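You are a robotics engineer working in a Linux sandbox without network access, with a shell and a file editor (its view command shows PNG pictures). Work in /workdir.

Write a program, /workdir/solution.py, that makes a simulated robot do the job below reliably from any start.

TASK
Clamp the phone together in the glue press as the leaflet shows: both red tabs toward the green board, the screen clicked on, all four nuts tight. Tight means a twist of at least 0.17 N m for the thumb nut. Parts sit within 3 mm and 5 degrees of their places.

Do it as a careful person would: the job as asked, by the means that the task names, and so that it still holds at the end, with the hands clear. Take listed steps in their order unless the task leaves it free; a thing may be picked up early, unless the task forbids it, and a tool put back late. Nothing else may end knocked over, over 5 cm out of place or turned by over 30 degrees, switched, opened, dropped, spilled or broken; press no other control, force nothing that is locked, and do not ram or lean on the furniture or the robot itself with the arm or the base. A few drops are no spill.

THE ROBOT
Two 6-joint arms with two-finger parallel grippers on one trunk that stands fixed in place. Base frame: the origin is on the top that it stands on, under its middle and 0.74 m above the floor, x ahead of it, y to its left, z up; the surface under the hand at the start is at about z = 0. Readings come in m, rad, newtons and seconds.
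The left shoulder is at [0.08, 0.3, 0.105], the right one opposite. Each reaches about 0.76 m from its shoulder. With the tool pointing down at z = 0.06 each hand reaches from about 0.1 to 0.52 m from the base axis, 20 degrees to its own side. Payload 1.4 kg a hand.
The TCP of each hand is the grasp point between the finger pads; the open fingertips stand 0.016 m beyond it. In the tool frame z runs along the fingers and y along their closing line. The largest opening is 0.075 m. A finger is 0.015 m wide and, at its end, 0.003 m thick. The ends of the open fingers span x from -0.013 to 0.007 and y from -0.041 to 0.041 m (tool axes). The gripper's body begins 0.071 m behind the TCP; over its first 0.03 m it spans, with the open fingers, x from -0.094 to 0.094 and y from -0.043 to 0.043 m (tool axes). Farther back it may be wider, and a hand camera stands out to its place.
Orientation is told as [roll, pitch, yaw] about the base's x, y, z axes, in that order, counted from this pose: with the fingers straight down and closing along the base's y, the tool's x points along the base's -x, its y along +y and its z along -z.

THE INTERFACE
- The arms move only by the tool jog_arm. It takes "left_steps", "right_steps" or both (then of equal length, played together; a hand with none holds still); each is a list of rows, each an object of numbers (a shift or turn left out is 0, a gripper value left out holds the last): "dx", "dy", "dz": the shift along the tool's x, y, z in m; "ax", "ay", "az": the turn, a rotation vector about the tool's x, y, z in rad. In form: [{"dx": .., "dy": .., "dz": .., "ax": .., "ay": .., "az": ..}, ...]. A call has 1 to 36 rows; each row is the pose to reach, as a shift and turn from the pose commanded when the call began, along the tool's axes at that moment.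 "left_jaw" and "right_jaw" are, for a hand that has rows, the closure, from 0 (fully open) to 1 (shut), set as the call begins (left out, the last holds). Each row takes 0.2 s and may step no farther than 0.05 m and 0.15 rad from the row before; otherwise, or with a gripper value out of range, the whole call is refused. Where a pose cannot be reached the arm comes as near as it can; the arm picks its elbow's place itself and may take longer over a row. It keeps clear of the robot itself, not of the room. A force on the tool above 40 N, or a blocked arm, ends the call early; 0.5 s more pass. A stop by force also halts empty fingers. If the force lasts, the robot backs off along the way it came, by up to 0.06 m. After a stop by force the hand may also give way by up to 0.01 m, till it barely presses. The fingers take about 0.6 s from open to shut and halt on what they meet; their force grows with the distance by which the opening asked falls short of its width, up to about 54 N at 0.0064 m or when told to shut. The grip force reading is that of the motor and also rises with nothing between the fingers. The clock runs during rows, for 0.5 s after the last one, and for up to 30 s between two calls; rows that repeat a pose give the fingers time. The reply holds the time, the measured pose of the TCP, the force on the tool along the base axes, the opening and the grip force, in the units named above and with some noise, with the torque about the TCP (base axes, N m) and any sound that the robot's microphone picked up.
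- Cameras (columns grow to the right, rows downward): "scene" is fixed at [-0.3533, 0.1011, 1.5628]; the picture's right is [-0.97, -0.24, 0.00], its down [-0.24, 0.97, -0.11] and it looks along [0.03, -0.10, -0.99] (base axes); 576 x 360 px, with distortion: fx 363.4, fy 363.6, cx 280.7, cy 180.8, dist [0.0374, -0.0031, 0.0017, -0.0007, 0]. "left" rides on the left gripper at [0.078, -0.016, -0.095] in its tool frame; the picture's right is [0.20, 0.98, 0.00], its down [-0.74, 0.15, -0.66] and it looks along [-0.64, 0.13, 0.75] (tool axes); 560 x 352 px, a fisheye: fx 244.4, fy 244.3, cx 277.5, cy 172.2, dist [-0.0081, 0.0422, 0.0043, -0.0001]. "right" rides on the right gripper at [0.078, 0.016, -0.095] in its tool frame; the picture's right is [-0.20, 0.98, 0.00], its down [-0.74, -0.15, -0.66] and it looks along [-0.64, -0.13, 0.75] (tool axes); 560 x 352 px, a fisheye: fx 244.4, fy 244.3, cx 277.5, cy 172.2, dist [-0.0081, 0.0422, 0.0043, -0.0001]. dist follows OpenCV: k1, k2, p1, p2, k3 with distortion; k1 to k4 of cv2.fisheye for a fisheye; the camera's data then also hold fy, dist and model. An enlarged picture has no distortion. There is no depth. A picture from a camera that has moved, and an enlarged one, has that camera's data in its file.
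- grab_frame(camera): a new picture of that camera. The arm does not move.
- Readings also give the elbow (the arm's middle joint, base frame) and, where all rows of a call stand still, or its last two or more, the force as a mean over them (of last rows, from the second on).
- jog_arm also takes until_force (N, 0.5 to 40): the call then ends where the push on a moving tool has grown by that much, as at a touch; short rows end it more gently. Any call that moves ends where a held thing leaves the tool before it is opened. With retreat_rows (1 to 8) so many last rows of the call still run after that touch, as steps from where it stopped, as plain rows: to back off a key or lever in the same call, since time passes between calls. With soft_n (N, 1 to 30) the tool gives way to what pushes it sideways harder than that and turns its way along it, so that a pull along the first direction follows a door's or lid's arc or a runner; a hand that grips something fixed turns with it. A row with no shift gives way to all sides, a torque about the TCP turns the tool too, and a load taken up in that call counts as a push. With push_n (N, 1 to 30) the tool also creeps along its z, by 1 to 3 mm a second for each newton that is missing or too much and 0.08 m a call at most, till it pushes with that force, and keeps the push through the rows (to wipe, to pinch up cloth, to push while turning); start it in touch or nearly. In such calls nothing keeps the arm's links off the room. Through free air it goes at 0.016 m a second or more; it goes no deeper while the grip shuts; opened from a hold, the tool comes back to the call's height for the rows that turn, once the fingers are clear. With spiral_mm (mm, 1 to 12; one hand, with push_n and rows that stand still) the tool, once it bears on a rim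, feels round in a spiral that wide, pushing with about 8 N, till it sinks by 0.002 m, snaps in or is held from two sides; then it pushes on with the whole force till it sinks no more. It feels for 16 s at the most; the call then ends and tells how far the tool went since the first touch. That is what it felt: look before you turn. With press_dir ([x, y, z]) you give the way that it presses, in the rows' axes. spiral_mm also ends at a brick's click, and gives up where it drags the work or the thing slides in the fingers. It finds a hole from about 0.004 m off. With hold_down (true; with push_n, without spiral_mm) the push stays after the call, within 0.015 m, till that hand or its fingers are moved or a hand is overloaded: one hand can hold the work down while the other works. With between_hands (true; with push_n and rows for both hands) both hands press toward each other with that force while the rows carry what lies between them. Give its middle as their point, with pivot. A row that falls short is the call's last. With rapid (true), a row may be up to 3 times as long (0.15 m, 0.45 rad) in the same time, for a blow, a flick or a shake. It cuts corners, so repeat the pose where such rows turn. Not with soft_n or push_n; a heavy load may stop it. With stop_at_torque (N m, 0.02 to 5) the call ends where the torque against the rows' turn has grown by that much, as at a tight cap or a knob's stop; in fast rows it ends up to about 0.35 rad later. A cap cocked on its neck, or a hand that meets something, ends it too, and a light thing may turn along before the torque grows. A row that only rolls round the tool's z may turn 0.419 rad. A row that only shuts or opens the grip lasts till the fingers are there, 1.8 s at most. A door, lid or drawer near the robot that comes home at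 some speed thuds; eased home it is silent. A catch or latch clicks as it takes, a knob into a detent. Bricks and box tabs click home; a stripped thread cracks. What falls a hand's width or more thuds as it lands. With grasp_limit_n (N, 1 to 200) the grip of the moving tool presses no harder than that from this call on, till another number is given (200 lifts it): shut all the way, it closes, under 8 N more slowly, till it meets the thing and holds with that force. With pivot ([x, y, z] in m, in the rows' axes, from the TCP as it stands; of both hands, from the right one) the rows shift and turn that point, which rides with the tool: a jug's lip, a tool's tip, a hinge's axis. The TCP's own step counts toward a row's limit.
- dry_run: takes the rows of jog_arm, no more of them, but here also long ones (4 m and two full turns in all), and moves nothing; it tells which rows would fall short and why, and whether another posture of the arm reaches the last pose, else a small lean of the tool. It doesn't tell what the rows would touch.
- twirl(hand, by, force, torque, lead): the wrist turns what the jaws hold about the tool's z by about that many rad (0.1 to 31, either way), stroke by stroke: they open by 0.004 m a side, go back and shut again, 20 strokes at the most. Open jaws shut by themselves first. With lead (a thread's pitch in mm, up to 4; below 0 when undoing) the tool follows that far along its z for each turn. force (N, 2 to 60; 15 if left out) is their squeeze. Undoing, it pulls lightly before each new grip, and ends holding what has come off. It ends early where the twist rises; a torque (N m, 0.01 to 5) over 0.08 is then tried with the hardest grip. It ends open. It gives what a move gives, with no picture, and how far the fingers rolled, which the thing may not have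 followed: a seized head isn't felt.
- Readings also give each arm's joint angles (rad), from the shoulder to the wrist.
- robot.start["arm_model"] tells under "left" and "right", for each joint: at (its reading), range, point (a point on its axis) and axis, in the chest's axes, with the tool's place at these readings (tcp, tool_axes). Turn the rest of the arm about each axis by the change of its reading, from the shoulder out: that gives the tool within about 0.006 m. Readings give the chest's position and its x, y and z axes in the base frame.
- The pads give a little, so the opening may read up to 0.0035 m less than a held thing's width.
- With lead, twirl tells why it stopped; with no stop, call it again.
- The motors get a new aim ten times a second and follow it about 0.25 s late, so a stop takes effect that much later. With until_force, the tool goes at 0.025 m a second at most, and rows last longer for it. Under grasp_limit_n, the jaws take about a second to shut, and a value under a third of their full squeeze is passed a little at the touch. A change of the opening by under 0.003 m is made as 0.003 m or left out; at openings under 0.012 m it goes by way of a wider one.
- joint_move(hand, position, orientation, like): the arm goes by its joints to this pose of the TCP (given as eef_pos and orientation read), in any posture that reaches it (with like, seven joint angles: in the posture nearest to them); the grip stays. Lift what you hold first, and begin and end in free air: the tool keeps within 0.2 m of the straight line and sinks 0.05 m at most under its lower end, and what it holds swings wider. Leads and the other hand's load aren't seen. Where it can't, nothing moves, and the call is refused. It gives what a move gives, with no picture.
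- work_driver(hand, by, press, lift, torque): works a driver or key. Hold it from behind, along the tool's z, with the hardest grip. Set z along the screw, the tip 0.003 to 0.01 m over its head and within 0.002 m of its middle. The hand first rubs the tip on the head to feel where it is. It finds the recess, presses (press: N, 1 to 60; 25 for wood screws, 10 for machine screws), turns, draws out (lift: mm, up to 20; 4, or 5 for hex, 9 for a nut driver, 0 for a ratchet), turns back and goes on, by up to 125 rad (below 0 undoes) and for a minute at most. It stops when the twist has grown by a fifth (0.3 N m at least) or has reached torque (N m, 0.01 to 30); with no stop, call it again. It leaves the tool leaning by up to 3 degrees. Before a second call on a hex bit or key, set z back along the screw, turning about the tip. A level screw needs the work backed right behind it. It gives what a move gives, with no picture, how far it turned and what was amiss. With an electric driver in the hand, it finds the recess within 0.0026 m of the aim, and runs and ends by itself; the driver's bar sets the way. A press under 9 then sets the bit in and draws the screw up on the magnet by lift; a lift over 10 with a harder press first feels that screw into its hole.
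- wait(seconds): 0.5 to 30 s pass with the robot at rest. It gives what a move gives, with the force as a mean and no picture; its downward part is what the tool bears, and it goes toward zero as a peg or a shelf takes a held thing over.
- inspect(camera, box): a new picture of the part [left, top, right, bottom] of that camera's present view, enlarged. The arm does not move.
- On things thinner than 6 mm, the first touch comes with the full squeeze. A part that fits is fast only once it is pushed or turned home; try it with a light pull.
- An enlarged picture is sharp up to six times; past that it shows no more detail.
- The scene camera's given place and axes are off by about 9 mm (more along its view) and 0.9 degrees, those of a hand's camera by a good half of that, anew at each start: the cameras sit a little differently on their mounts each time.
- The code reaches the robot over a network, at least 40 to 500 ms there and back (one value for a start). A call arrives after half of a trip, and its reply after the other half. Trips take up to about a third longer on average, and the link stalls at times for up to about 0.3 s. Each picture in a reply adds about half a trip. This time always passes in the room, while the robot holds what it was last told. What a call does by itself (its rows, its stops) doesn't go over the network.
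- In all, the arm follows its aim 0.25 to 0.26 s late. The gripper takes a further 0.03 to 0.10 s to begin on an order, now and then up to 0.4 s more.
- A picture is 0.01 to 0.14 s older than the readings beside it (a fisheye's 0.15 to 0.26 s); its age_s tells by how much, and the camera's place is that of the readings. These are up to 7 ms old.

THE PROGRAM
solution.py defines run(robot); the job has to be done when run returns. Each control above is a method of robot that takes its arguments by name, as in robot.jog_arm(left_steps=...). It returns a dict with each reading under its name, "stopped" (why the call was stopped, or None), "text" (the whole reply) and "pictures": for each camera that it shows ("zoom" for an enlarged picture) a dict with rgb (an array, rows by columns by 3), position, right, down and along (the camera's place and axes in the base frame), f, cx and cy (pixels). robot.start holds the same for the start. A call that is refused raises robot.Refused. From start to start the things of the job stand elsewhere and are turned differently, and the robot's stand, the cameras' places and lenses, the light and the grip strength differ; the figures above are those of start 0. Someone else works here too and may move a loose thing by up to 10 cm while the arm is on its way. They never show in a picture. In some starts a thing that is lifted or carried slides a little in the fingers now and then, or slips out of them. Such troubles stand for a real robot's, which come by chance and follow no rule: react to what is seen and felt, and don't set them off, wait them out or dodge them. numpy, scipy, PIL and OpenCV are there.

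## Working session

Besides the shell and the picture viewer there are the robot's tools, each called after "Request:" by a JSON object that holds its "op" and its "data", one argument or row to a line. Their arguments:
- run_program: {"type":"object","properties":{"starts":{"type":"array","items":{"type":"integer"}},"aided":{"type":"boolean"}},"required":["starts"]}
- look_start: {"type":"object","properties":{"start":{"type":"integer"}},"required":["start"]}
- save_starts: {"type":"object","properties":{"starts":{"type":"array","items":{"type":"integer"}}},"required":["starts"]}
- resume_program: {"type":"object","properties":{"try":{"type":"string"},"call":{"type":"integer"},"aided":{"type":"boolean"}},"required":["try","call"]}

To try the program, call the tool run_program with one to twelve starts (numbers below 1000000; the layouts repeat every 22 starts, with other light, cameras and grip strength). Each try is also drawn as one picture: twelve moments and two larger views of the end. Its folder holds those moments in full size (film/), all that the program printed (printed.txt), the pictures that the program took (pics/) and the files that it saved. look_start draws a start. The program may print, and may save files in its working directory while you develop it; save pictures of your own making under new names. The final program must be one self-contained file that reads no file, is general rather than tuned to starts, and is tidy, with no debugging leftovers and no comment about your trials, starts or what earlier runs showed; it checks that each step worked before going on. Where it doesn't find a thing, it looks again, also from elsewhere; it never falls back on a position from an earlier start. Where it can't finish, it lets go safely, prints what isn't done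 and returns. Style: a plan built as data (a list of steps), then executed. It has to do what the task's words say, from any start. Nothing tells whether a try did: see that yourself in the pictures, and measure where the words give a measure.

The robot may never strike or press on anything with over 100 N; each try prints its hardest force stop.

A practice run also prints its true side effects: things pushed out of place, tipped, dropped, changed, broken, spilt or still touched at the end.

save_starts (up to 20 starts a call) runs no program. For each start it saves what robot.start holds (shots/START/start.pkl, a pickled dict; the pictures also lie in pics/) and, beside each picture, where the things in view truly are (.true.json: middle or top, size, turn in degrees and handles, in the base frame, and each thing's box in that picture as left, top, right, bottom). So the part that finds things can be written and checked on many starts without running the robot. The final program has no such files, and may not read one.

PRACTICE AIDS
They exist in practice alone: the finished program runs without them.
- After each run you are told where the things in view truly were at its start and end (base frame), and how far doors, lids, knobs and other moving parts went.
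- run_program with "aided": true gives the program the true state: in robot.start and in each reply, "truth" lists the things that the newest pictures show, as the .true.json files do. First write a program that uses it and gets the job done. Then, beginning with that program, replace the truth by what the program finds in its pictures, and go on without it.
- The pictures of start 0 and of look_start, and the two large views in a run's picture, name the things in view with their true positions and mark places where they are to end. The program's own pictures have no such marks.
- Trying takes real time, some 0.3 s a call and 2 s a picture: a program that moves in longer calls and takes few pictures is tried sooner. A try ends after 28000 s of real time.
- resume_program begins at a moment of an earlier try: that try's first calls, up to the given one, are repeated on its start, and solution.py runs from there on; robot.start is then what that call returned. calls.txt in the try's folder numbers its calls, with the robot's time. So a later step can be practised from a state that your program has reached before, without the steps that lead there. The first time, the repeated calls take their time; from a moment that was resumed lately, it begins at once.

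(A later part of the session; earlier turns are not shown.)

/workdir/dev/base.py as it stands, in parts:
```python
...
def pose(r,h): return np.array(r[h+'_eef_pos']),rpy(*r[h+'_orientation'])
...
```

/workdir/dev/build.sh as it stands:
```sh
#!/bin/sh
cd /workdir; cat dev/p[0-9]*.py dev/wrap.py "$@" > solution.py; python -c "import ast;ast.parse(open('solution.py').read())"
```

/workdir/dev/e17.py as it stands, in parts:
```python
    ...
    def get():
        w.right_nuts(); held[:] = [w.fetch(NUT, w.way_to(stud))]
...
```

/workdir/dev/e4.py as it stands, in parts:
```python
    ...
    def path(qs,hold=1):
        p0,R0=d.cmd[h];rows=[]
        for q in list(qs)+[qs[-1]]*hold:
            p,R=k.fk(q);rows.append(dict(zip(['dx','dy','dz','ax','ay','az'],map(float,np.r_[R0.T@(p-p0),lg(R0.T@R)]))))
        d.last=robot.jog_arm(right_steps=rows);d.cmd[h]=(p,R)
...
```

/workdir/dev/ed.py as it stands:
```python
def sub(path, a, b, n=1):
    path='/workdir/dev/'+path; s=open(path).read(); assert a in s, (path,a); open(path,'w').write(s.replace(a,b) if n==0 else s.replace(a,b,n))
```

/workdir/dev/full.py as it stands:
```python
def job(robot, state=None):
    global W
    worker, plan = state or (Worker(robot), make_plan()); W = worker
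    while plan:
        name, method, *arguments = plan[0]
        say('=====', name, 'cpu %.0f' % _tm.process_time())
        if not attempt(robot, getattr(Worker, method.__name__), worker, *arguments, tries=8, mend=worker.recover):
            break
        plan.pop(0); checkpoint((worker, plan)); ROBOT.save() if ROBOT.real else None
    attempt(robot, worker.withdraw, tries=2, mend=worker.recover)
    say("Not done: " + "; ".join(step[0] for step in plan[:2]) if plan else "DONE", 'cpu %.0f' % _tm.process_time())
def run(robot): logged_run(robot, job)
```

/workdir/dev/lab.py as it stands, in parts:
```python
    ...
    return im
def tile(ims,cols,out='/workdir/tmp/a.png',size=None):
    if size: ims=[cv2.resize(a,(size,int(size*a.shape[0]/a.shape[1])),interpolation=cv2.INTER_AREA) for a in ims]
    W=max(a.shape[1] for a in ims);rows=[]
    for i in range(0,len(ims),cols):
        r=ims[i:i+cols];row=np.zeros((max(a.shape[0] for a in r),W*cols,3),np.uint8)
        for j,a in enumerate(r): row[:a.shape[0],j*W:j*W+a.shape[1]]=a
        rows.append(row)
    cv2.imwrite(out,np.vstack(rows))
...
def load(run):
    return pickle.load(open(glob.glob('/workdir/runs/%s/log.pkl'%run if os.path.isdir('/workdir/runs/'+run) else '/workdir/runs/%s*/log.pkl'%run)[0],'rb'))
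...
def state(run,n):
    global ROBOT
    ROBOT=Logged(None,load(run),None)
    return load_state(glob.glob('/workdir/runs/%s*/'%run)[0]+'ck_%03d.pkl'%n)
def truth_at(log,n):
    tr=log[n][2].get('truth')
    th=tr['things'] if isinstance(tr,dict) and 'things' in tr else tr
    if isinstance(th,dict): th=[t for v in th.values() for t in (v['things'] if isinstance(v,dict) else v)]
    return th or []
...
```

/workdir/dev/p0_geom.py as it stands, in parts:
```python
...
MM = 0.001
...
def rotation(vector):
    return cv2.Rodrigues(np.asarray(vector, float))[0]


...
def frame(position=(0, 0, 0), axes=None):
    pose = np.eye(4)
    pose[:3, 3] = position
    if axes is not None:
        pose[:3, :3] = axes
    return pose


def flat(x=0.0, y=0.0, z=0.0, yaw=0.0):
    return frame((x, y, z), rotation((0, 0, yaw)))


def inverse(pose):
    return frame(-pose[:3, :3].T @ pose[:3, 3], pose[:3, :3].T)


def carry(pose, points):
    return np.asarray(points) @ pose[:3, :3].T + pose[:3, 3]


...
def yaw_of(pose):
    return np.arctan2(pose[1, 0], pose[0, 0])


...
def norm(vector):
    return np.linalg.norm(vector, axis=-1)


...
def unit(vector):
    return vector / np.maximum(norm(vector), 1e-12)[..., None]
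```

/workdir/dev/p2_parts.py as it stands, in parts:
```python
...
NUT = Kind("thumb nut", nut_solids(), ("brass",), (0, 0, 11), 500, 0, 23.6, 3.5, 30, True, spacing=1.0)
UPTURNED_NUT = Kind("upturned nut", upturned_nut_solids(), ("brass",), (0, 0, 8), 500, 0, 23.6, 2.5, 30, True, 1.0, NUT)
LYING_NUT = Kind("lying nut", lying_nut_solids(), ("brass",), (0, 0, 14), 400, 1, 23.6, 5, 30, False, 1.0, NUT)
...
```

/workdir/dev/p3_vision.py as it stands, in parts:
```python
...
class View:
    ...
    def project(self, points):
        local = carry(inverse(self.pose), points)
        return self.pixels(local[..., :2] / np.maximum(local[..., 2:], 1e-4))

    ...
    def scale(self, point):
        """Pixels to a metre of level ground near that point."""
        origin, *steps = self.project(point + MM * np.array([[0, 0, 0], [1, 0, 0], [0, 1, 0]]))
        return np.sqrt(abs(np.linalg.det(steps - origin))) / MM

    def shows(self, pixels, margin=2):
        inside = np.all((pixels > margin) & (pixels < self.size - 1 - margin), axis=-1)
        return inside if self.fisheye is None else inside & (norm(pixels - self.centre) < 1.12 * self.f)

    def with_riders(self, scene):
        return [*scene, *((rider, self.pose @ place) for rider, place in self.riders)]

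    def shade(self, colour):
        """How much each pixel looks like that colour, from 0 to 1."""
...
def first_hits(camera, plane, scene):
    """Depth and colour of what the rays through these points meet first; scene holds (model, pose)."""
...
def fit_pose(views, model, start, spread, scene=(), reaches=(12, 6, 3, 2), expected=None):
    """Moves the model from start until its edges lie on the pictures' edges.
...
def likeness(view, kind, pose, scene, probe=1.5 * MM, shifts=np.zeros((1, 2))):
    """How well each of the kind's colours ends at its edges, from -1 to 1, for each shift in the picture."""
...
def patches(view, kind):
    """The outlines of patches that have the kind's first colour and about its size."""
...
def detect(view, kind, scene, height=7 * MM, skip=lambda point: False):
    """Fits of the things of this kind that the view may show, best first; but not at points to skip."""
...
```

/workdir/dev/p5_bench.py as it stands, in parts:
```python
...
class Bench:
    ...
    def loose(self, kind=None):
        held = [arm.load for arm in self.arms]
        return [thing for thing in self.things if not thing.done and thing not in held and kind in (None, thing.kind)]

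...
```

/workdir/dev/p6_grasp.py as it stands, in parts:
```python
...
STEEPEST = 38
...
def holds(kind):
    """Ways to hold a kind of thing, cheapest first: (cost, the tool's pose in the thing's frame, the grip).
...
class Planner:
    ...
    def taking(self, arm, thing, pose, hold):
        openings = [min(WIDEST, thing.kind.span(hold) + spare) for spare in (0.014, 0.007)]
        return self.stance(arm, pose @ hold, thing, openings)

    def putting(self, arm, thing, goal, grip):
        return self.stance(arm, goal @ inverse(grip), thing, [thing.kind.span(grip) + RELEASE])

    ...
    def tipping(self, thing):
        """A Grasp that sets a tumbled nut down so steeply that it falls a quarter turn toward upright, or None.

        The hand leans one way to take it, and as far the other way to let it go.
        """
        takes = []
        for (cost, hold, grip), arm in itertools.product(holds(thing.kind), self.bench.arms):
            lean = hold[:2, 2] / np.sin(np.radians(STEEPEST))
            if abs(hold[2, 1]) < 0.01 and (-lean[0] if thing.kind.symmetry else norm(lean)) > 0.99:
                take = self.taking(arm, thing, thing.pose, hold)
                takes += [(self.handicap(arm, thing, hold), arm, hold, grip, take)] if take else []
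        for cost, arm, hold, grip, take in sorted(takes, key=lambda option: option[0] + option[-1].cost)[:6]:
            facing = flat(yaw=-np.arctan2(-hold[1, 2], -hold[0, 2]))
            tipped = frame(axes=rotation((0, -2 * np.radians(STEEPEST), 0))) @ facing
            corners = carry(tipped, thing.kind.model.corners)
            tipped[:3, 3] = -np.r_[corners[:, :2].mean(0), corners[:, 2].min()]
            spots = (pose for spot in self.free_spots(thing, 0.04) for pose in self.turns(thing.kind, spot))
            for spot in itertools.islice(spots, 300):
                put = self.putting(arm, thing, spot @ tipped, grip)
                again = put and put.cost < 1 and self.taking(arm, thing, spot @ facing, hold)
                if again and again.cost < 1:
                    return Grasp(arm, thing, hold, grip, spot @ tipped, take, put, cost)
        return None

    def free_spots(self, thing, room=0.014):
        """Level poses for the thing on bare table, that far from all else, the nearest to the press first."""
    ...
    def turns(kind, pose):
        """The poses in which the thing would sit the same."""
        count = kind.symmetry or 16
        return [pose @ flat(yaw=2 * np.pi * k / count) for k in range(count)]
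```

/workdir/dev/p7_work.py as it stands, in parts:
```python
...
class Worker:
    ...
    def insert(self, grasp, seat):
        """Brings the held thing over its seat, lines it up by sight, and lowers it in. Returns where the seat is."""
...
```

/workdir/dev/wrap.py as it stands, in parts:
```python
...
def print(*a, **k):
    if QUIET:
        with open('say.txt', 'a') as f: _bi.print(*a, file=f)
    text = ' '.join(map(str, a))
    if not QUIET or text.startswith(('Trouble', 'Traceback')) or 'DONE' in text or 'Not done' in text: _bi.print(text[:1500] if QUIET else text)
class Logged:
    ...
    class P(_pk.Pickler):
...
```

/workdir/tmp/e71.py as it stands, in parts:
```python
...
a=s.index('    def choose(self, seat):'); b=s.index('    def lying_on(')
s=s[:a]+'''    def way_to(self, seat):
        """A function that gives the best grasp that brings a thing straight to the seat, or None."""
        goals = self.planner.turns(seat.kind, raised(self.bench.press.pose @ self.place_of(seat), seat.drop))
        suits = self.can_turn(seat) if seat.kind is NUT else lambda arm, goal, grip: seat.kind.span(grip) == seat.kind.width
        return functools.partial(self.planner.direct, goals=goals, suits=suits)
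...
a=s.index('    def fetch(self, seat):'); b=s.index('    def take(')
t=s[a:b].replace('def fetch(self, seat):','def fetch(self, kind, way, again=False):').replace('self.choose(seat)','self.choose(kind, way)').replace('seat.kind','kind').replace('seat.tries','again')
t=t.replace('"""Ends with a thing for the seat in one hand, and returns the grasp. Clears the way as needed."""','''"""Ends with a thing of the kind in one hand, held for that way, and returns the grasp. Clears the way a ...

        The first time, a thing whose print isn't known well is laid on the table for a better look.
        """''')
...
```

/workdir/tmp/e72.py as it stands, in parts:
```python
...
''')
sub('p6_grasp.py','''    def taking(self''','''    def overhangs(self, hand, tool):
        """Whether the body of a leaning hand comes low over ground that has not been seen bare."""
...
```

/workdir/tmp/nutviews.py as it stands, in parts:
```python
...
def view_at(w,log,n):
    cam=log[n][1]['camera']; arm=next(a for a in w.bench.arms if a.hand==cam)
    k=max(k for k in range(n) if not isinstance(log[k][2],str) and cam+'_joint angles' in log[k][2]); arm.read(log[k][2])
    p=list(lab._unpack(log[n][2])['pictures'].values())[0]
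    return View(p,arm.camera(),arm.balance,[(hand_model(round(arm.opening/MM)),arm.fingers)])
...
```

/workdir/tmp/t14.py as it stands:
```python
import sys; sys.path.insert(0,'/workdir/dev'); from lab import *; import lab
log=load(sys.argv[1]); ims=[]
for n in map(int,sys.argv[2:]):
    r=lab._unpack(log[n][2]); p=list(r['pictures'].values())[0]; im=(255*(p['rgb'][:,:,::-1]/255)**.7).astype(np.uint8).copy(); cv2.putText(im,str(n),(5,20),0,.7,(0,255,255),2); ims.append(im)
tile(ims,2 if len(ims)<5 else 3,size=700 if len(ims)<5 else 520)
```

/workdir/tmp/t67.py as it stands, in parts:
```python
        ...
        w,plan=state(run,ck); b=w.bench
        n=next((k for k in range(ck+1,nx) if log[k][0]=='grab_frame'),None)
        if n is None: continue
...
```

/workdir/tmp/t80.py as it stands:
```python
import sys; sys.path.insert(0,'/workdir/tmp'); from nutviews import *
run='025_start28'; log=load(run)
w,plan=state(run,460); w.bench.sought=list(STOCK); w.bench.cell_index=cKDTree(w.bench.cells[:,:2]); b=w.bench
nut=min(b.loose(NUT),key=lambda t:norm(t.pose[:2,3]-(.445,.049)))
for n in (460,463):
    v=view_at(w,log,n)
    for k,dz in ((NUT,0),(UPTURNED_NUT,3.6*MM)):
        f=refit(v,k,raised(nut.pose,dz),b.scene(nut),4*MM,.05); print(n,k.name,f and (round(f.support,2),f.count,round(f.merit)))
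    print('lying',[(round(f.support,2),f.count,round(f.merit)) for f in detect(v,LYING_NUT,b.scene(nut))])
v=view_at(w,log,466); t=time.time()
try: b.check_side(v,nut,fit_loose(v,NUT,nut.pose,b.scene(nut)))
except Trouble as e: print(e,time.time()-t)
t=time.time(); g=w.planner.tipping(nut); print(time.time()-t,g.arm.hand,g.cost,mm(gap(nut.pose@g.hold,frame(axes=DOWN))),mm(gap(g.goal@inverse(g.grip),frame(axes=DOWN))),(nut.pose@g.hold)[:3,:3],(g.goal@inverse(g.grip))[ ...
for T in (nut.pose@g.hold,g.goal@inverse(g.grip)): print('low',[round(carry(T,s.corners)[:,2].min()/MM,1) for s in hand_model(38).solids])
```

```bash
cd /workdir; cat > tmp/t82.py <<'E'
import sys; sys.path.insert(0,'/workdir/tmp'); from nutviews import *
w,plan=state('025_start28',460); b=w.bench; b.cell_index=cKDTree(b.cells[:,:2]); P=w.planner
nut=min(b.loose(NUT),key=lambda t:norm(t.pose[:2,3]-(.445,.049))); nut.kind=UPTURNED_NUT; nut.pose=flat(.445,.049,0)
x=np.unique(b.cells[:,0]); im=np.dstack([b.bare.reshape(-1,len(x))*200]*3).astype(np.uint8); im=cv2.resize(im,None,fx=3,fy=3,interpolation=0)
px=lambda p:(int((p[0]+.06)*1000),int((p[1]+.54)*1000))
arm=b.arms[1]
hold,grip=next((h,g) for c,h,g in holds(UPTURNED_NUT) if h[0,2]<-.6 and abs(h[2,1])<.01 and (nut.pose@h)[2,0]<0)
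tipped = frame(axes=rotation((0, -2 * np.radians(STEEPEST), 0)));corners = carry(tipped, nut.kind.model.corners);tipped[:3, 3] = -np.r_[corners[:, :2].mean(0), corners[:, 2].min()]
t=time.time()
for k,spot in enumerate(itertools.islice(P.free_spots(nut,.04),60)):
    out=[]
    for s in P.turns(nut.kind,spot)[::2]:
        p=P.putting(arm,nut,s@tipped,grip); a=P.taking(arm,nut,s,hold); out.append(('%.1f'%p.cost if p else '-')+'/'+('%.1f'%a.cost if a else '-'))
    if k<30: print(k,(spot[:2,3]/MM).round(),*out)
    cv2.putText(im,str(k),px(spot[:3,3]),0,.35,(0,0,255))
print(time.time()-t); cv2.imwrite('/workdir/tmp/a.png',im)
E
python tmp/t82.py
```

```text
0 [150.  30.] -/- -/- -/- -/- -/- -/- -/0.0 -/-
1 [150.   0.] -/- -/- -/- -/- -/- -/1.3 -/0.0 -/0.3
2 [150.  60.] -/- -/- -/- -/- -/- -/- -/0.0 -/-
3 [150. -30.] -/- -/- -/- 0.0/- -/- -/0.0 -/0.3 -/0.0
4 [390.  30.] -/- -/- -/- -/- -/- -/- -/0.0 -/-
5 [390.   0.] -/- -/- -/- -/- -/- -/- -/0.0 -/-
6 [390.  60.] -/- -/- -/- -/- -/- -/- -/0.7 -/-
7 [390. -30.] -/- -/- -/- -/- -/- -/0.0 -/0.0 -/-
8 [390.  90.] -/- -/- -/- -/- -/- -/- -/0.9 -/-
9 [120.  30.] -/- -/- -/- -/- -/- -/- -/0.0 -/0.3
10 [150. -60.] -/- -/- -/- 6.0/- -/- -/1.0 -/0.3 -/0.0
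11 [120.   0.] -/- -/- -/- -/- -/- -/- -/0.0 -/0.5
12 [120.  60.] -/- -/- -/- -/- -/- -/- -/0.0 -/-
13 [ 240. -120.] 1.1/- -/- 6.6/- 6.0/- -/0.4 -/0.7 -/0.0 1.4/0.0
14 [360. -90.] -/- -/- 6.6/- -/- -/0.0 -/0.0 -/0.0 -/-
15 [120. -30.] -/- -/- -/- 0.0/- -/- -/2.8 -/0.4 -/0.0
16 [390. -60.] -/- -/- -/- -/- -/- -/0.0 -/0.0 -/-
17 [120.  90.] -/- -/- -/- -/- -/- -/- -/0.0 -/-
18 [ 210. -120.] 1.5/- -/- -/- 6.0/- -/0.0 -/1.7 -/0.0 -/0.0
19 [390. 120.] -/- -/- -/- -/- -/- -/- -/0.0 -/-
20 [420.  30.] -/- -/- -/- -/- -/- -/0.3 -/0.0 -/-
21 [420.   0.] -/- -/- -/- -/- -/- -/0.0 -/0.0 -/-
22 [420.  60.] -/- -/- -/- -/- -/- -/- -/0.0 -/-
23 [150. -90.] -/- -/- -/- 6.0/- -/- -/1.7 -/0.4 -/0.0
24 [120. -60.] -/- -/- -/- 0.0/- -/- -/1.4 -/1.7 -/0.0
25 [420. -30.] -/- -/- -/- -/- -/- -/0.0 -/0.0 -/-
26 [ 180. -120.] -/- -/- -/- 6.0/- -/0.2 -/1.9 -/0.0 -/0.0
27 [420.  90.] -/- -/- -/- -/- -/- -/- -/0.0 -/-
28 [120. 120.] -/- -/- -/- -/- -/- -/- -/0.0 -/-
29 [90. 30.] -/- -/- -/- -/- -/- -/- -/2.7 -/1.5
9.269063472747803
```

View /workdir/tmp/a.png

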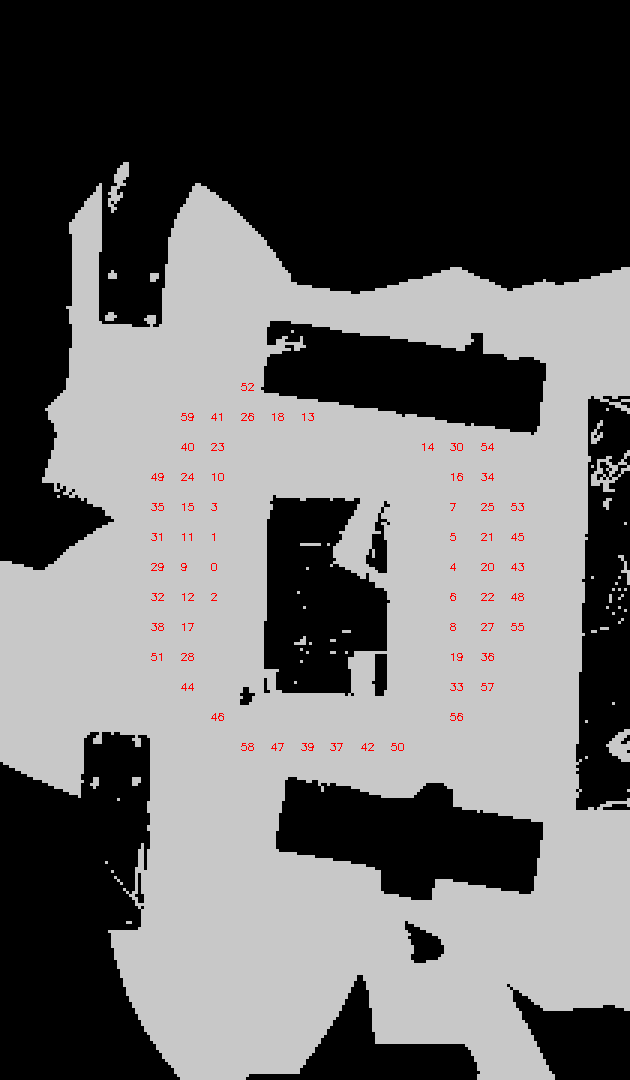

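```bash
cd /workdir; cat > tmp/e73.py <<'E'
from ed import sub
sub('p6_grasp.py','''            for spot in itertools.islice(spots, 300):
                put = self.putting(arm, thing, spot @ tipped, grip)
                again = put and put.cost < 1 and self.taking(arm, thing, spot @ facing, hold)
                if again and again.cost < 1:
''','''            for spot in itertools.islice(spots, 800):
                put = self.putting(arm, thing, spot @ tipped, grip)
                if put and put.cost < 1.5:
''')
E
PYTHONPATH=dev python tmp/e73.py; dev/build.sh dev/full.py dev/e17.py; python tmp/t80.py | tail -11 | head -1| cut -c1-200
```

```text
a nut lies on another side than it seemed 0.9568636417388916
```

Request:
{"op": "resume_program", "data": {
  "try": "025_start28",
  "call": 460,
  "aided": true
}}

```text
start 28: the program ran to its end; ended at 2173 s after 383 calls; force stops 0; side effects: none; picture: runs/027_start28/film.png
truly, at the start (base frame, m): end stop middle [0.394, 0.181, 0.013], turned -99.0 degrees; end stop middle [0.365, 0.095, 0.013], turned 12.0 degrees; open phone body middle [0.263, 0.284, 0.015], turned -81.0 degrees; slim battery middle [0.37, 0.39, 0.01], turned 72.0 degrees; press pad middle [0.233, -0.173, 0.016], turned -83.0 degrees; pressure plate middle [0.325, -0.161, 0.025], turned -83.0 degrees; clamp bar middle [0.396, -0.152, 0.017], turned 7.0 degrees; clamp bar middle [0.446, -0.145, 0.017], turned 7.0 degrees; replacement screen middle [0.358, 0.298, 0.013], turned -81.0 degrees; thumb nut middle [0.466, 0.017, 0.007], turned 178.0 degrees; thumb nut middle [0.444, 0.068, 0.007], turned -167.0 degrees; parts rest middle [0.355, 0.298, 0.006], turned -81.0 degrees; parts rest middle [0.335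, -0.16, 0.006], turned -83.0 degrees; scrap tray middle [0.37, 0.56, 0.012], turned -90.0 degrees; leaflet middle [0.614, 0.06, 0.133], turned -90.0 degrees; cracked lcd middle [0.24, 0.57, 0.015], turned -90.0 degrees
truly, at the end (base frame, m): end stop middle [0.265, -0.007, 0.025], turned -91.0 degrees; end stop middle [0.265, 0.127, 0.025], turned 90.0 degrees; open phone body middle [0.266, 0.061, 0.023], turned -90.0 degrees; press pad middle [0.267, 0.06, 0.033], turned -90.0 degrees; pressure plate middle [0.267, 0.063, 0.05], turned -90.0 degrees; clamp bar middle [0.266, 0.097, 0.048], turned 90.0 degrees; clamp bar middle [0.266, 0.024, 0.048], turned -89.0 degrees; replacement screen middle [0.266, 0.061, 0.028], turned -90.0 degrees; thumb nut middle [0.218, 0.096, 0.06], turned 29.0 degrees; thumb nut middle [0.216, 0.146, 0.023], turned 68.0 degrees; thumb nut middle [0.312, 0.024, 0.06], turned 110.0 degrees; cracked lcd middle [0.24, 0.57, 0.015], turned -90.0 degrees; parts rest middle [0.24, 0.57, 0.006], turned -90.0 degrees; parts rest middle [0.355, 0.298, 0.006], turned -81.0 degrees; scrap tray middle [0.37, 0.56, 0.012], turned -90.0 degrees; cover thumb screw middle [0.255, 0.707, 0.044], turned -90.0 degrees
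Trouble: a nut lies on another side than it seemed.
Trouble-free marker: fetch 0 True in 133 s #521 cpu 22
Trouble-free marker: dropped at [0.213 0.034 0.095] [([0.211, 0.052, 0.019], 180)] [('thumb nut', array([0.212, 0.047, 0.007]))]
Trouble: a nut lies on another side than it seemed.
Trouble: the upturned nut is not in the fingers.
Trouble-free marker: fetch 1 True in 123 s #560 cpu 91
Trouble-free marker: dropped at [ 0.279 -0.077  0.095] [([0.256, -0.103, 0.007], 180), ([0.011, -0.077, 0.007], 0)] [('thumb nut', array([ 0.261, -0.108, -0.003])), ('thumb nut', array([ 0.015, -0.092,  0.002]))]
Trouble: a nut lies on another side than it seemed.
Trouble: no thumb nut is to be seen.
Trouble: no thumb nut is to be seen.
Trouble-free marker: fetch 2 True in 425 s #738 cpu 164
Trouble-free marker: dropped at [0.218 0.136 0.095] [([0.218, 0.139, 0.023], 52), ([0.011, -0.077, 0.007], 0)] [('thumb nut', array([0.214, 0.132, 0.015]))]
Trouble: the thumb nut is not where it was.
Trouble: there is no way to take the thumb nut.
Trouble: the lying nut is not where it was.
Trouble: the lying nut is not where it was.
Trouble: the fingers did not get down beside the lying nut.
Trouble: the lying nut is not where it was.
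Trouble: the lying nut is not where it was.
Trouble: the lying nut is not in the fingers.
Trouble-free marker: fetch 3 False in 378 s #844 cpu 374
```

```bash
cd /workdir; grep -v "^\[.*things GONE \[\]$" runs/027_start28/say.txt | cut -c1-175 | sed -n '22,140p'
```

```text
[#518 t=1211 r=146]   down [ 1.7   0.43  0.5  -0.02 -0.08 -0.09] [0.2, -0.2, 1.9]
[#519 t=1213 r=147]   grip 0.023 26.5 [-1.89  0.   -1.17 -0.   -0.23  0.  ]
Trouble-free marker: fetch 0 True in 133 s #521 cpu 22
[#526 t=1225 r=162] things 
     thumb nut      [212.  47.   7.  -1.  -0.   0.] merit 21 NEW GONE []
Trouble-free marker: dropped at [0.213 0.034 0.095] [([0.211, 0.052, 0.019], 180)] [('thumb nut', array([0.212, 0.047, 0.007]))]
[#526 t=1225 r=187] plan right thumb nut relay to [ 360.      0.      0.      0.      0.   -112.51] cost 3.29 hold [ -2.12  -4.94  22.6    7.88 -20.41  90.3 ] open 0.0376
[#530 t=1278 r=243]   side 34 ('upturned nut', 48)
Trouble: a nut lies on another side than it seemed.
[#530 t=1278 r=243] TROUBLE
[#535 t=1286 r=256] plan right upturned nut direct cost 2.36 hold [ -9.1    3.77  18.19 -51.58  10.26 149.79] open 0.030600000000000002
[#538 t=1294 r=262] things 
     thumb nut      [ 15. -92.   2.   2.  -2.   0.] merit 24 NEW GONE []
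[#540 t=1299 r=269]   side 65 ('thumb nut', 43)
[#540 t=1299 r=269]   close 0.85 92 [ 0.26 -0.74 -3.23  1.1   0.39  0.01] at [211.34  44.83  12.62   0.15  -0.15   0.01] f 934
[#542 t=1305 r=273]   down [ 0.75 -0.15  0.08  0.21  0.08 -0.1 ] [0.0, -0.2, 1.6]
[#543 t=1307 r=274]   grip 0.023 27.3 [-0.5   0.   -0.86 -0.   -0.65 -0.  ]
#545 jog_arm stopped in row 32 (right hand): the held thing left the tool 
[#545 t=1317 r=286]   STOP [0.4, -1.8, 0.8] [-0.05, 0.0, 0.02] 0.009
Trouble: the upturned nut is not in the fingers.
[#546 t=1318 r=287] TROUBLE
[#550 t=1323 r=292] things 
     thumb nut      [142.   1.  -0.  -0.   0.  -0.] merit 47 NEW GONE []
[#550 t=1323 r=295] plan right thumb nut direct cost 0.11 hold [ 0.   0.  19.5  0.   0.   0. ] open 0.0376
[#555 t=1339 r=313]   side 72 ('upturned nut', 43)
[#555 t=1339 r=313]   close 0.88 95 [-1.3  -0.05  1.02  0.54 -0.29 -0.  ] at [140.67  -0.43   0.26   0.52  -0.12  -0.  ] f 928
[#557 t=1344 r=317]   down [-0.29  0.41  0.68  0.21 -0.06 -0.08] [0.6, -0.1, 1.1]
[#558 t=1346 r=318]   grip 0.023 26.4 [ 0.7   0.   -0.85  0.   -0.03  0.  ]
Trouble-free marker: fetch 1 True in 123 s #560 cpu 91
[#565 t=1359 r=336] things 
     thumb nut      [ 261. -108.   -3.    7.   -2.    0.] merit 44 NEW GONE []
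Trouble-free marker: dropped at [ 0.279 -0.077  0.095] [([0.256, -0.103, 0.007], 180), ([0.011, -0.077, 0.007], 0)] [('thumb nut', array([ 0.261, -0.108, -0.003])), ('thumb nu
[#565 t=1359 r=338] plan right thumb nut direct cost 0.11 hold [ 0.   0.  19.5  0.   0.   0. ] open 0.0376
[#569 t=1370 r=353]   side 61 ('upturned nut', 82)
Trouble: a nut lies on another side than it seemed.
[#569 t=1370 r=353] TROUBLE
[#574 t=1377 r=362] plan right upturned nut direct cost 0.00 hold [ -9.85   0.    18.19   0.   -38.     0.  ] open 0.0376
[#579 t=1388 r=377]   side 79 None
[#579 t=1388 r=377]   close 0.87 99 [-2.72  0.79  1.23 -0.85 -0.08 -0.  ] at [ 260.02 -108.74   -0.34   -0.73   -0.09    0.01] f 934
[#581 t=1392 r=380]   down [ 1.01  0.8   1.19 -0.06 -0.25  0.04] [0.1, 1.4, 2.0]
[#582 t=1394 r=382]   grip 0.023 25.9 [-1.16  0.   -1.06  0.   -0.2   0.  ]
[#597 t=1431 r=427]   barred right [ 14. -95.  23.  10.  -2.   0.] 0
[#598 t=1431 r=432]   barred right [ 15. -95.  23.   9.  -1.  23.] -4
[#599 t=1431 r=436]   barred left [ 14. -95.  23.  10.  -2.   0.] -11
[#600 t=1431 r=448]   barred right [ 17. -92.  22.   2.   7.   0.] 12
[#601 t=1431 r=450]   barred right [ 19. -92.  22.   2.  16.   0.] 12
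[#602 t=1431 r=462]   barred right [  11.  -96.   22.   25.   10. -133.] 12
[#603 t=1431 r=464]   barred right [ 22. -92.  22.   2.  26.   0.] 13
[#604 t=1431 r=467] plan right thumb nut relay to [360.  30.   0.   0.   0. -45.] cost 3.13 hold [  6.94  -2.87  19.97   5.5   27.64 -22.05] open 0.0376
[#606 t=1462 r=474] things GONE ['thumb nut']
Trouble: no thumb nut is to be seen.
[#631 t=1520 r=532] TROUBLE
Trouble: no thumb nut is to be seen.
[#663 t=1596 r=603] TROUBLE
[#696 t=1678 r=681] things 
     lying nut      [149. -32.  -1.   0.  -1. 135.] merit 15 NEW GONE []
[#696 t=1678 r=687] plan right lying nut relay to [360.  30.   0.   0.   0.  45.] cost 0.44 hold [  0.     0.    21.     0.     0.   -90.01] open 0.028000000000000004
[#700 t=1696 r=706]   side 23 None
[#700 t=1696 r=706]   close 0.57 48 [ 1.42  0.39 -4.02  0.17  0.48 -1.2 ] at [151.3  -30.51  -7.01  -0.36   0.2  134.92] f 926
[#703 t=1702 r=710]   down [ 1.    1.72 -1.81  0.17 -0.32  0.07] [1.8, 1.0, 11.8]
[#704 t=1704 r=714]   grip 0.0137 31.8 [-1.81  0.    1.89  0.   -0.28  0.  ]
[#709 t=1717 r=740] plan left lying nut direct cost 0.94 hold [  9.85  -0.    20.69  58.61  -0.   170.21] open 0.0376
[#717 t=1741 r=760]   side 56 None
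[#717 t=1741 r=760]   close 0.89 82 [2.05 2.11 0.96 0.11 0.36 0.93] at [358.97  35.68  -0.5   -0.06  -0.06  45.46] f 926
[#719 t=1745 r=763]   down [0.34 0.21 0.73 0.02 0.09 0.05] [0.1, 0.9, 0.8]
[#720 t=1747 r=765]   grip 0.0223 25.8 [-0.35  0.   -1.24  0.    0.06  0.  ]
[#729 t=1769 r=789] things 
     thumb nut      [389.  62.  -2.   4.  -4.  -0.] merit 44 NEW GONE []
[#729 t=1769 r=789] plan left thumb nut direct cost 0.00 hold [ 0.   0.  19.5  0.   0.   0. ] open 0.0376
[#733 t=1775 r=797]   side 84 ('upturned nut', 62)
[#733 t=1775 r=797]   close 0.96 104 [-2.05 -0.62  1.55 -1.75  3.   -0.05] at [387.91  62.42  -0.05   0.24  -0.22  -0.03] f 927
[#735 t=1780 r=800]   down [ 1.22 -0.26  1.47 -0.08  0.   -0.24] [-3.1, 2.0, -0.3]
[#736 t=1782 r=802]   grip 0.0227 26.8 [-0.71  0.   -1.47  0.    0.05  0.  ]
Trouble-free marker: fetch 2 True in 425 s #738 cpu 164
[#743 t=1794 r=814] things 
     thumb nut      [214. 132.  15.   2.   1.  -0.] merit 40 NEW GONE []
Trouble-free marker: dropped at [0.218 0.136 0.095] [([0.218, 0.139, 0.023], 52), ([0.011, -0.077, 0.007], 0)] [('thumb nut', array([0.214, 0.132, 0.015]))]
[#743 t=1794 r=816] plan right thumb nut direct cost 3.13 hold [ -1.58  -1.58  21.83  -3.91  -9.45 134.74] open 0.0376
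[#748 t=1815 r=832]   side None None
Trouble: the thumb nut is not where it was.
[#748 t=1815 r=832] TROUBLE
[#753 t=1821 r=851] plan right thumb nut relay to [360.     0.     0.     0.     0.   112.51] cost 2.67 hold [  -7.51    0.     19.97   43.55   -0.   -174.67] open 0.030600000
[#756 t=1841 r=862] things 
     lying nut      [214. 134.  10.  -1.  -9.  -6.] merit 29 NEW GONE ['thumb nut']
Trouble: there is no way to take the thumb nut.
[#756 t=1841 r=862] TROUBLE
[#761 t=1847 r=876] plan right lying nut relay to [360.  30.   0.   0.   0.  45.] cost 2.15 hold [-2.5   0.   21.59  0.   -9.    0.  ] open 0.030600000000000002
[#765 t=1887 r=919]   side None None
Trouble: the lying nut is not where it was.
[#765 t=1887 r=919] TROUBLE
[#770 t=1894 r=926] things 
     thumb nut      [ 23. -83.   5.  -6.   6.  -0.] merit 12 NEW GONE []
[#770 t=1894 r=937] plan right lying nut relay to [360.  60.   0.   0.   0.  45.] cost 2.22 hold [ -4.94   0.    21.76   0.   -18.     0.  ] open 0.0376
[#772 t=1911 r=962] plan right lying nut relay to [150.    30.     0.     0.     0.   -90.01] cost 3.21 hold [  0.     0.    21.     0.    -0.   180.01] open 0.030600000000000
[#780 t=1957 r=1005]   side None None
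Trouble: the lying nut is not where it was.
[#780 t=1957 r=1005] TROUBLE
[#785 t=1964 r=1025] plan left lying nut relay to [150.    30.     0.     0.     0.   -90.01] cost 2.92 hold [ -4.94   0.    21.76   0.   -18.     0.  ] open 0.030600000000000
[#790 t=1997 r=1063] plan left lying nut relay to [360.  60.   0.   0.   0.  45.] cost 2.52 hold [ -4.94   0.    21.76   0.   -18.     0.  ] open 0.030600000000000002
[#795 t=2038 r=1109]   side 22 None
[#795 t=2038 r=1109]   close 0.58 45 [ 3.03 -0.49  1.52  1.37 10.38 -1.65] at [219.2  132.62   9.75   0.01  -0.01  -0.48] f 926
#797 jog_arm stopped in row 8 (left hand): the force on the tool changed by as much as was asked 
[#797 t=2043 r=1113]   STOP [-2.4, 0.4, 1.8] [-0.05, -0.04, -0.03] 0.031
[#799 t=2046 r=1116]   down [ 6.42 -1.45 -0.41 -0.12 -1.6   0.45] [-6.2, 2.9, 13.7]
Trouble: the fingers did not get down beside the lying nut.
[#799 t=2046 r=1116] TROUBLE
[#804 t=2052 r=1124] things 
     lying nut      [212. 134.  11.   1.   3.  -9.] merit 48 NEW GONE ['lying nut']
[#804 t=2052 r=1132] plan left lying nut relay to [360.  30.   0.   0.   0.  45.] cost 2.99 hold [-2.5   2.21 23.91 -8.01 -8.99  0.63] open 0.0376
[#809 t=2081 r=1164]   side None None
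Trouble: the lying nut is not where it was.
[#809 t=2081 r=1164] TROUBLE
[#814 t=2087 r=1185] plan right lying nut relay to [150.     0.     0.     0.     0.    90.01] cost 3.33 hold [ -9.85   0.    20.69   0.   -38.     0.  ] open 0.03060000000000
[#822 t=2139 r=1242]   side None None
Trouble: the lying nut is not where it was.
[#822 t=2139 r=1242] TROUBLE
[#827 t=2146 r=1249] things 
     lying nut      [ 212.  133.   12.   -9.    3. -177.] merit 33 NEW GONE ['lying nut']
[#827 t=2146 r=1250] plan right lying nut direct cost 2.51 hold [  9.85  -0.    20.69  58.61  -0.   170.21] open 0.030600000000000002
```

```bash
cd /workdir; cat > tmp/t83.py <<'E'
import sys; sys.path.insert(0,'/workdir/dev'); from lab import *
log=load(sys.argv[1]); last={}
for n in range(int(sys.argv[2]),len(log)):
    if isinstance(log[n][2],str): continue
    for t in truth_at(log,n):
        c=np.array(t.get('centre') or t.get('top') or t.get('middle')); name=t['name']
        if name not in NAMES: continue
        if 'nut' in name and not .058<c[2]<.062: continue
        key=(name,)+(tuple(np.sign(c[:2]-(.265,.06))*[name=='thumb nut',1]) if name in('thumb nut','clamp bar','end stop') else ())
        now=np.r_[c*1000,t['yaw']/2]
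        if key in last and np.abs(now-last[key]).max()>1.2: print(n,log[n][0],key,last[key]*[1,1,1,2],'->',now*[1,1,1,2]); last[key]=now
        last.setdefault(key,now)
E
python tmp/t83.py 027_start28 460
```

```text
531 joint_move ('pressure plate',) [265.  60.  50. -90.] -> [266.  63.  49. -90.]
532 jog_arm ('press pad',) [265.  59.  33. -91.] -> [267.  60.  33. -90.]
539 jog_arm ('thumb nut', np.float64(-1.0), np.float64(1.0)) [218.  96.  60.  64.] -> [218.  96.  60.  89.]
777 jog_arm ('thumb nut', np.float64(-1.0), np.float64(1.0)) [218.  96.  60.  89.] -> [218.  96.  60.  64.]
819 jog_arm ('thumb nut', np.float64(-1.0), np.float64(1.0)) [218.  96.  60.  64.] -> [218.  96.  60.  54.]
830 jog_arm ('thumb nut', np.float64(-1.0), np.float64(1.0)) [218.  96.  60.  54.] -> [218.  96.  60.  29.]
```

```bash
cd /workdir; python tmp/t14.py 027_start28 700 717 748 765 780 795 809 822 530
```

```text
(no output)
```

View /workdir/tmp/a.png

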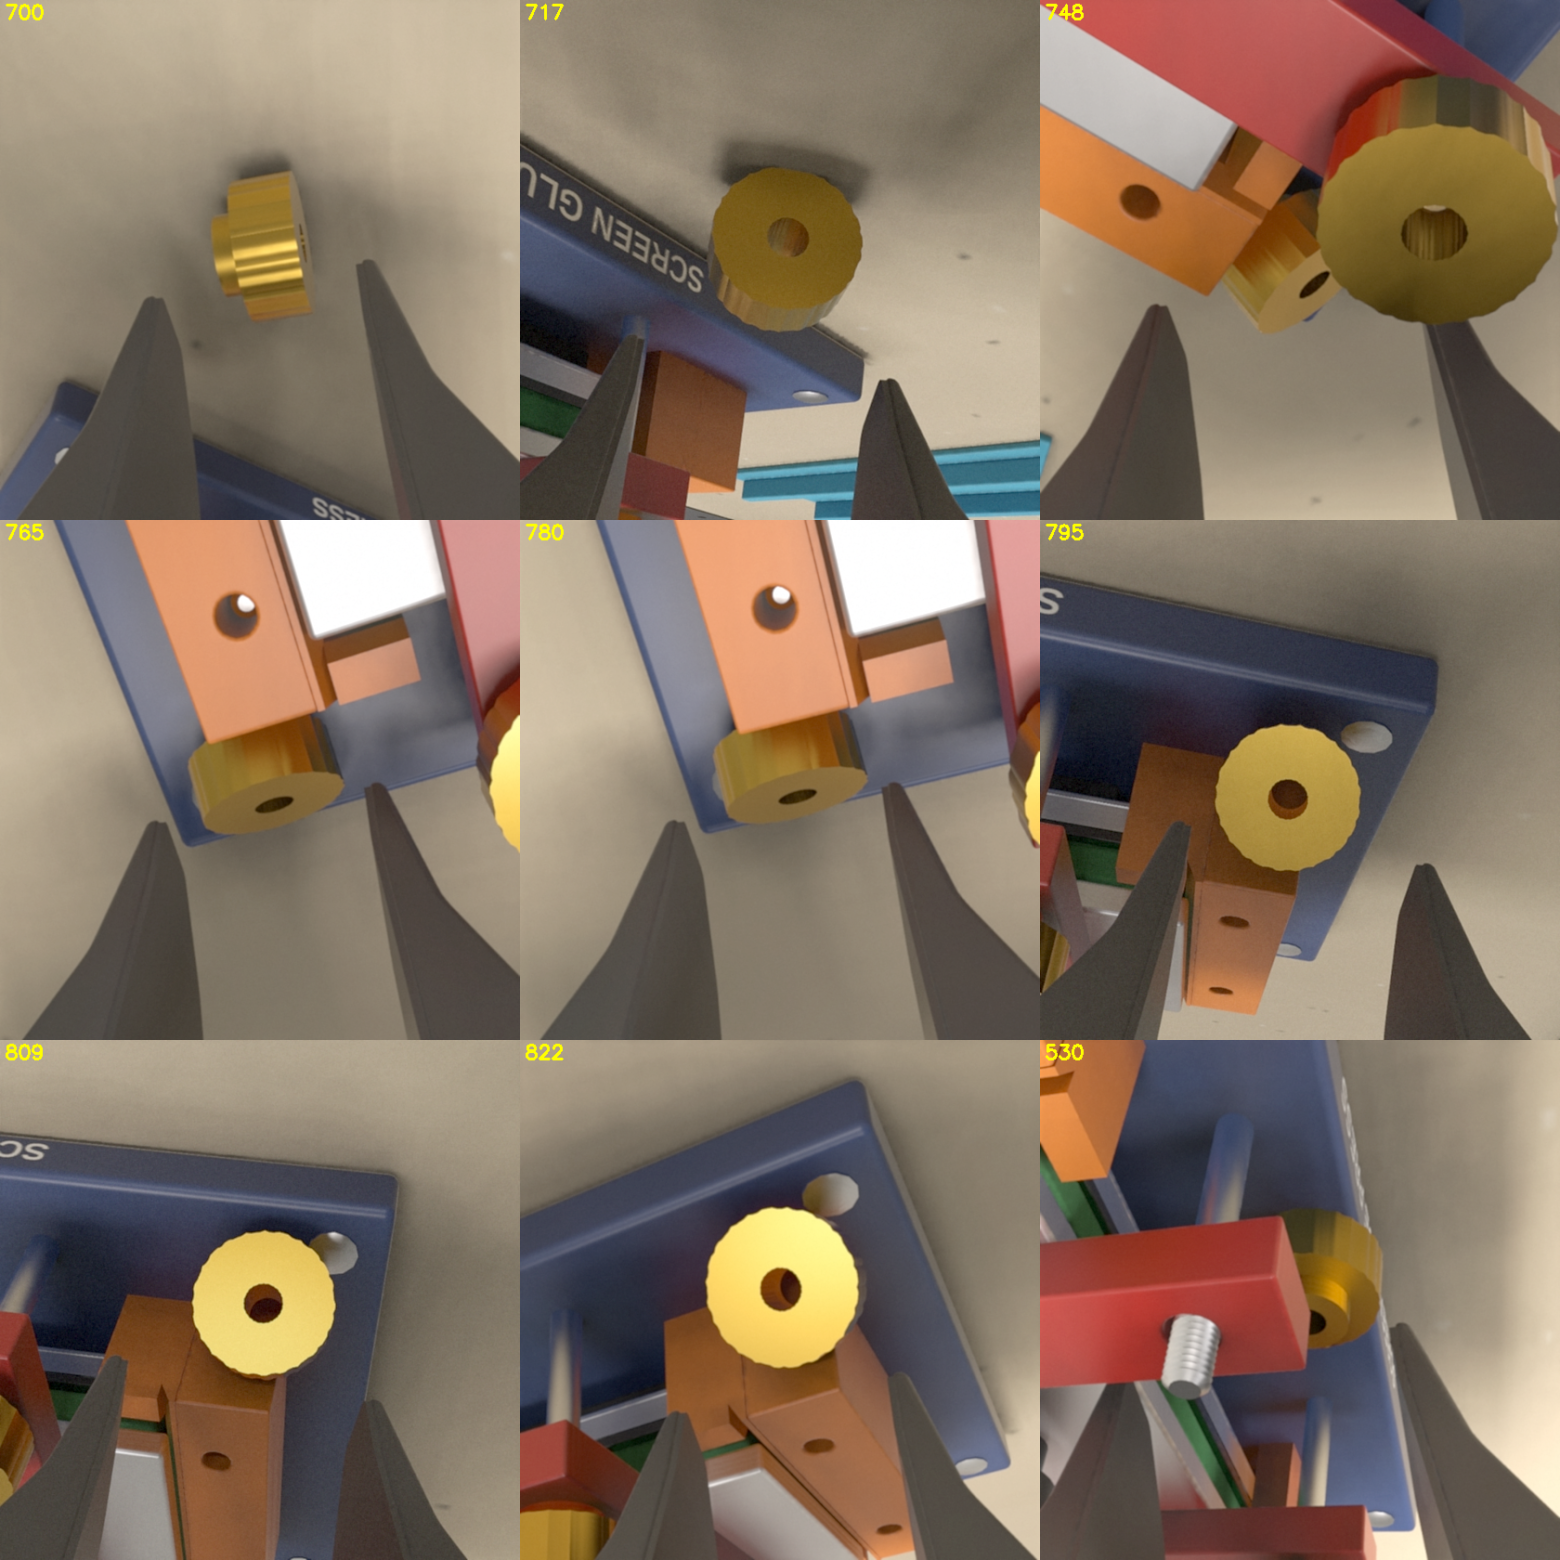

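```bash
cd /workdir; cat > tmp/t84.py <<'E'
import sys; sys.path.insert(0,'/workdir/tmp'); from nutviews import *
run='027_start28'; log=load(run); w,_=state(run,737) if os.path.exists('runs/%s/ck_737.pkl'%run) else state(run,738); b=w.bench
scene=[(t.kind.model,t.pose) for t in (b.press,b.leaflet,*b.things) if t is b.press or t is b.leaflet or t.done]
pose=flat(.149,-.031,0,np.radians(135)); ims=[]
for n in list(range(583,700)):
    if log[n][0]!='grab_frame': continue
    v=view_at(w,log,n); px=v.project(carry(pose,(0,0,.012)))
    if not v.shows(px,10) or first_hits(v.pose,(lambda l:l[None,:2]/l[2])(carry(inverse(v.pose),carry(pose,(0,0,.012)))),v.with_riders(scene))[0][0]<9: continue
    near=lambda p:norm(p[:2]-pose[:2,3])<.03
    pa=[o for o in patches(v,LYING_NUT) if norm(o[:,0].mean(0)-px)<25]
    d=[f for f in detect(v,LYING_NUT,scene) if near(f.pose[:3,3])]; u=[f for f in detect(v,NUT,scene) if near(f.pose[:3,3])]
    f=fit_pose([v],LYING_NUT.model,pose,[.005]*3+[.05]*3,scene,(6,4,3,2))
    print(n,'scale %.2f steep %.2f'%(v.scale(pose[:3,3])*MM,unit(v.pose[:3,3]-pose[:3,3])[2]),'patches',len(pa),'true start %.2f %d c%.2f'%(f.support,f.count,likeness(v,LYING_NUT,f.pose,scene)[0,0]),'lying',[('%.2f %d m%.0f yaw %.0f'%(f.support,f.count,f.merit,np.degrees(yaw_of(f.pose)))) for f in d[:3]],'nut',['%.2f m%.0f'%(f.support,f.merit) for f in u[:1]])
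    x,y=px.astype(int); c=lambda a:cv2.resize(np.pad(a,((30,30),(30,30),(0,0)))[y:y+60,x:x+60],None,fx=4,fy=4,interpolation=cv2.INTER_CUBIC)
    ims+=[np.vstack([c(np.clip(v.image[:,:,::-1]*1.2,0,255).astype(np.uint8)),c(np.dstack([v.shade('brass')*255]*3).astype(np.uint8))])]
tile(ims,6)
E
ls runs/027_start28 | tr '\n' ' '; python tmp/t84.py
```

```text
calls.txt ck_520.pkl ck_559.pkl ck_737.pkl ck_843.pkl film film.png log.pkl pics printed.txt say.txt solution.py 590 scale 1.02 steep 0.99 patches 0 true start 0.99 86 c0.73 lying [] nut []
624 scale 0.94 steep 0.90 patches 1 true start 0.89 73 c0.50 lying [] nut []
643 scale 0.51 steep 0.57 patches 1 true start 0.72 29 c0.27 lying ['0.96 22 m5 yaw -90', '0.79 22 m2 yaw -142'] nut ['1.00 m5']
658 scale 0.94 steep 0.90 patches 1 true start 0.93 76 c0.50 lying [] nut []
677 scale 0.51 steep 0.56 patches 1 true start 0.90 37 c0.28 lying ['0.92 24 m3 yaw 131', '0.77 23 m2 yaw -142'] nut ['0.79 m2']
696 scale 0.95 steep 0.90 patches 1 true start 0.94 77 c0.49 lying ['0.92 76 m15 yaw 135'] nut []
698 scale 1.15 steep 0.92 patches 1 true start 0.98 81 c0.88 lying ['0.99 82 m40 yaw 136', '0.51 43 m3 yaw -59'] nut []
```

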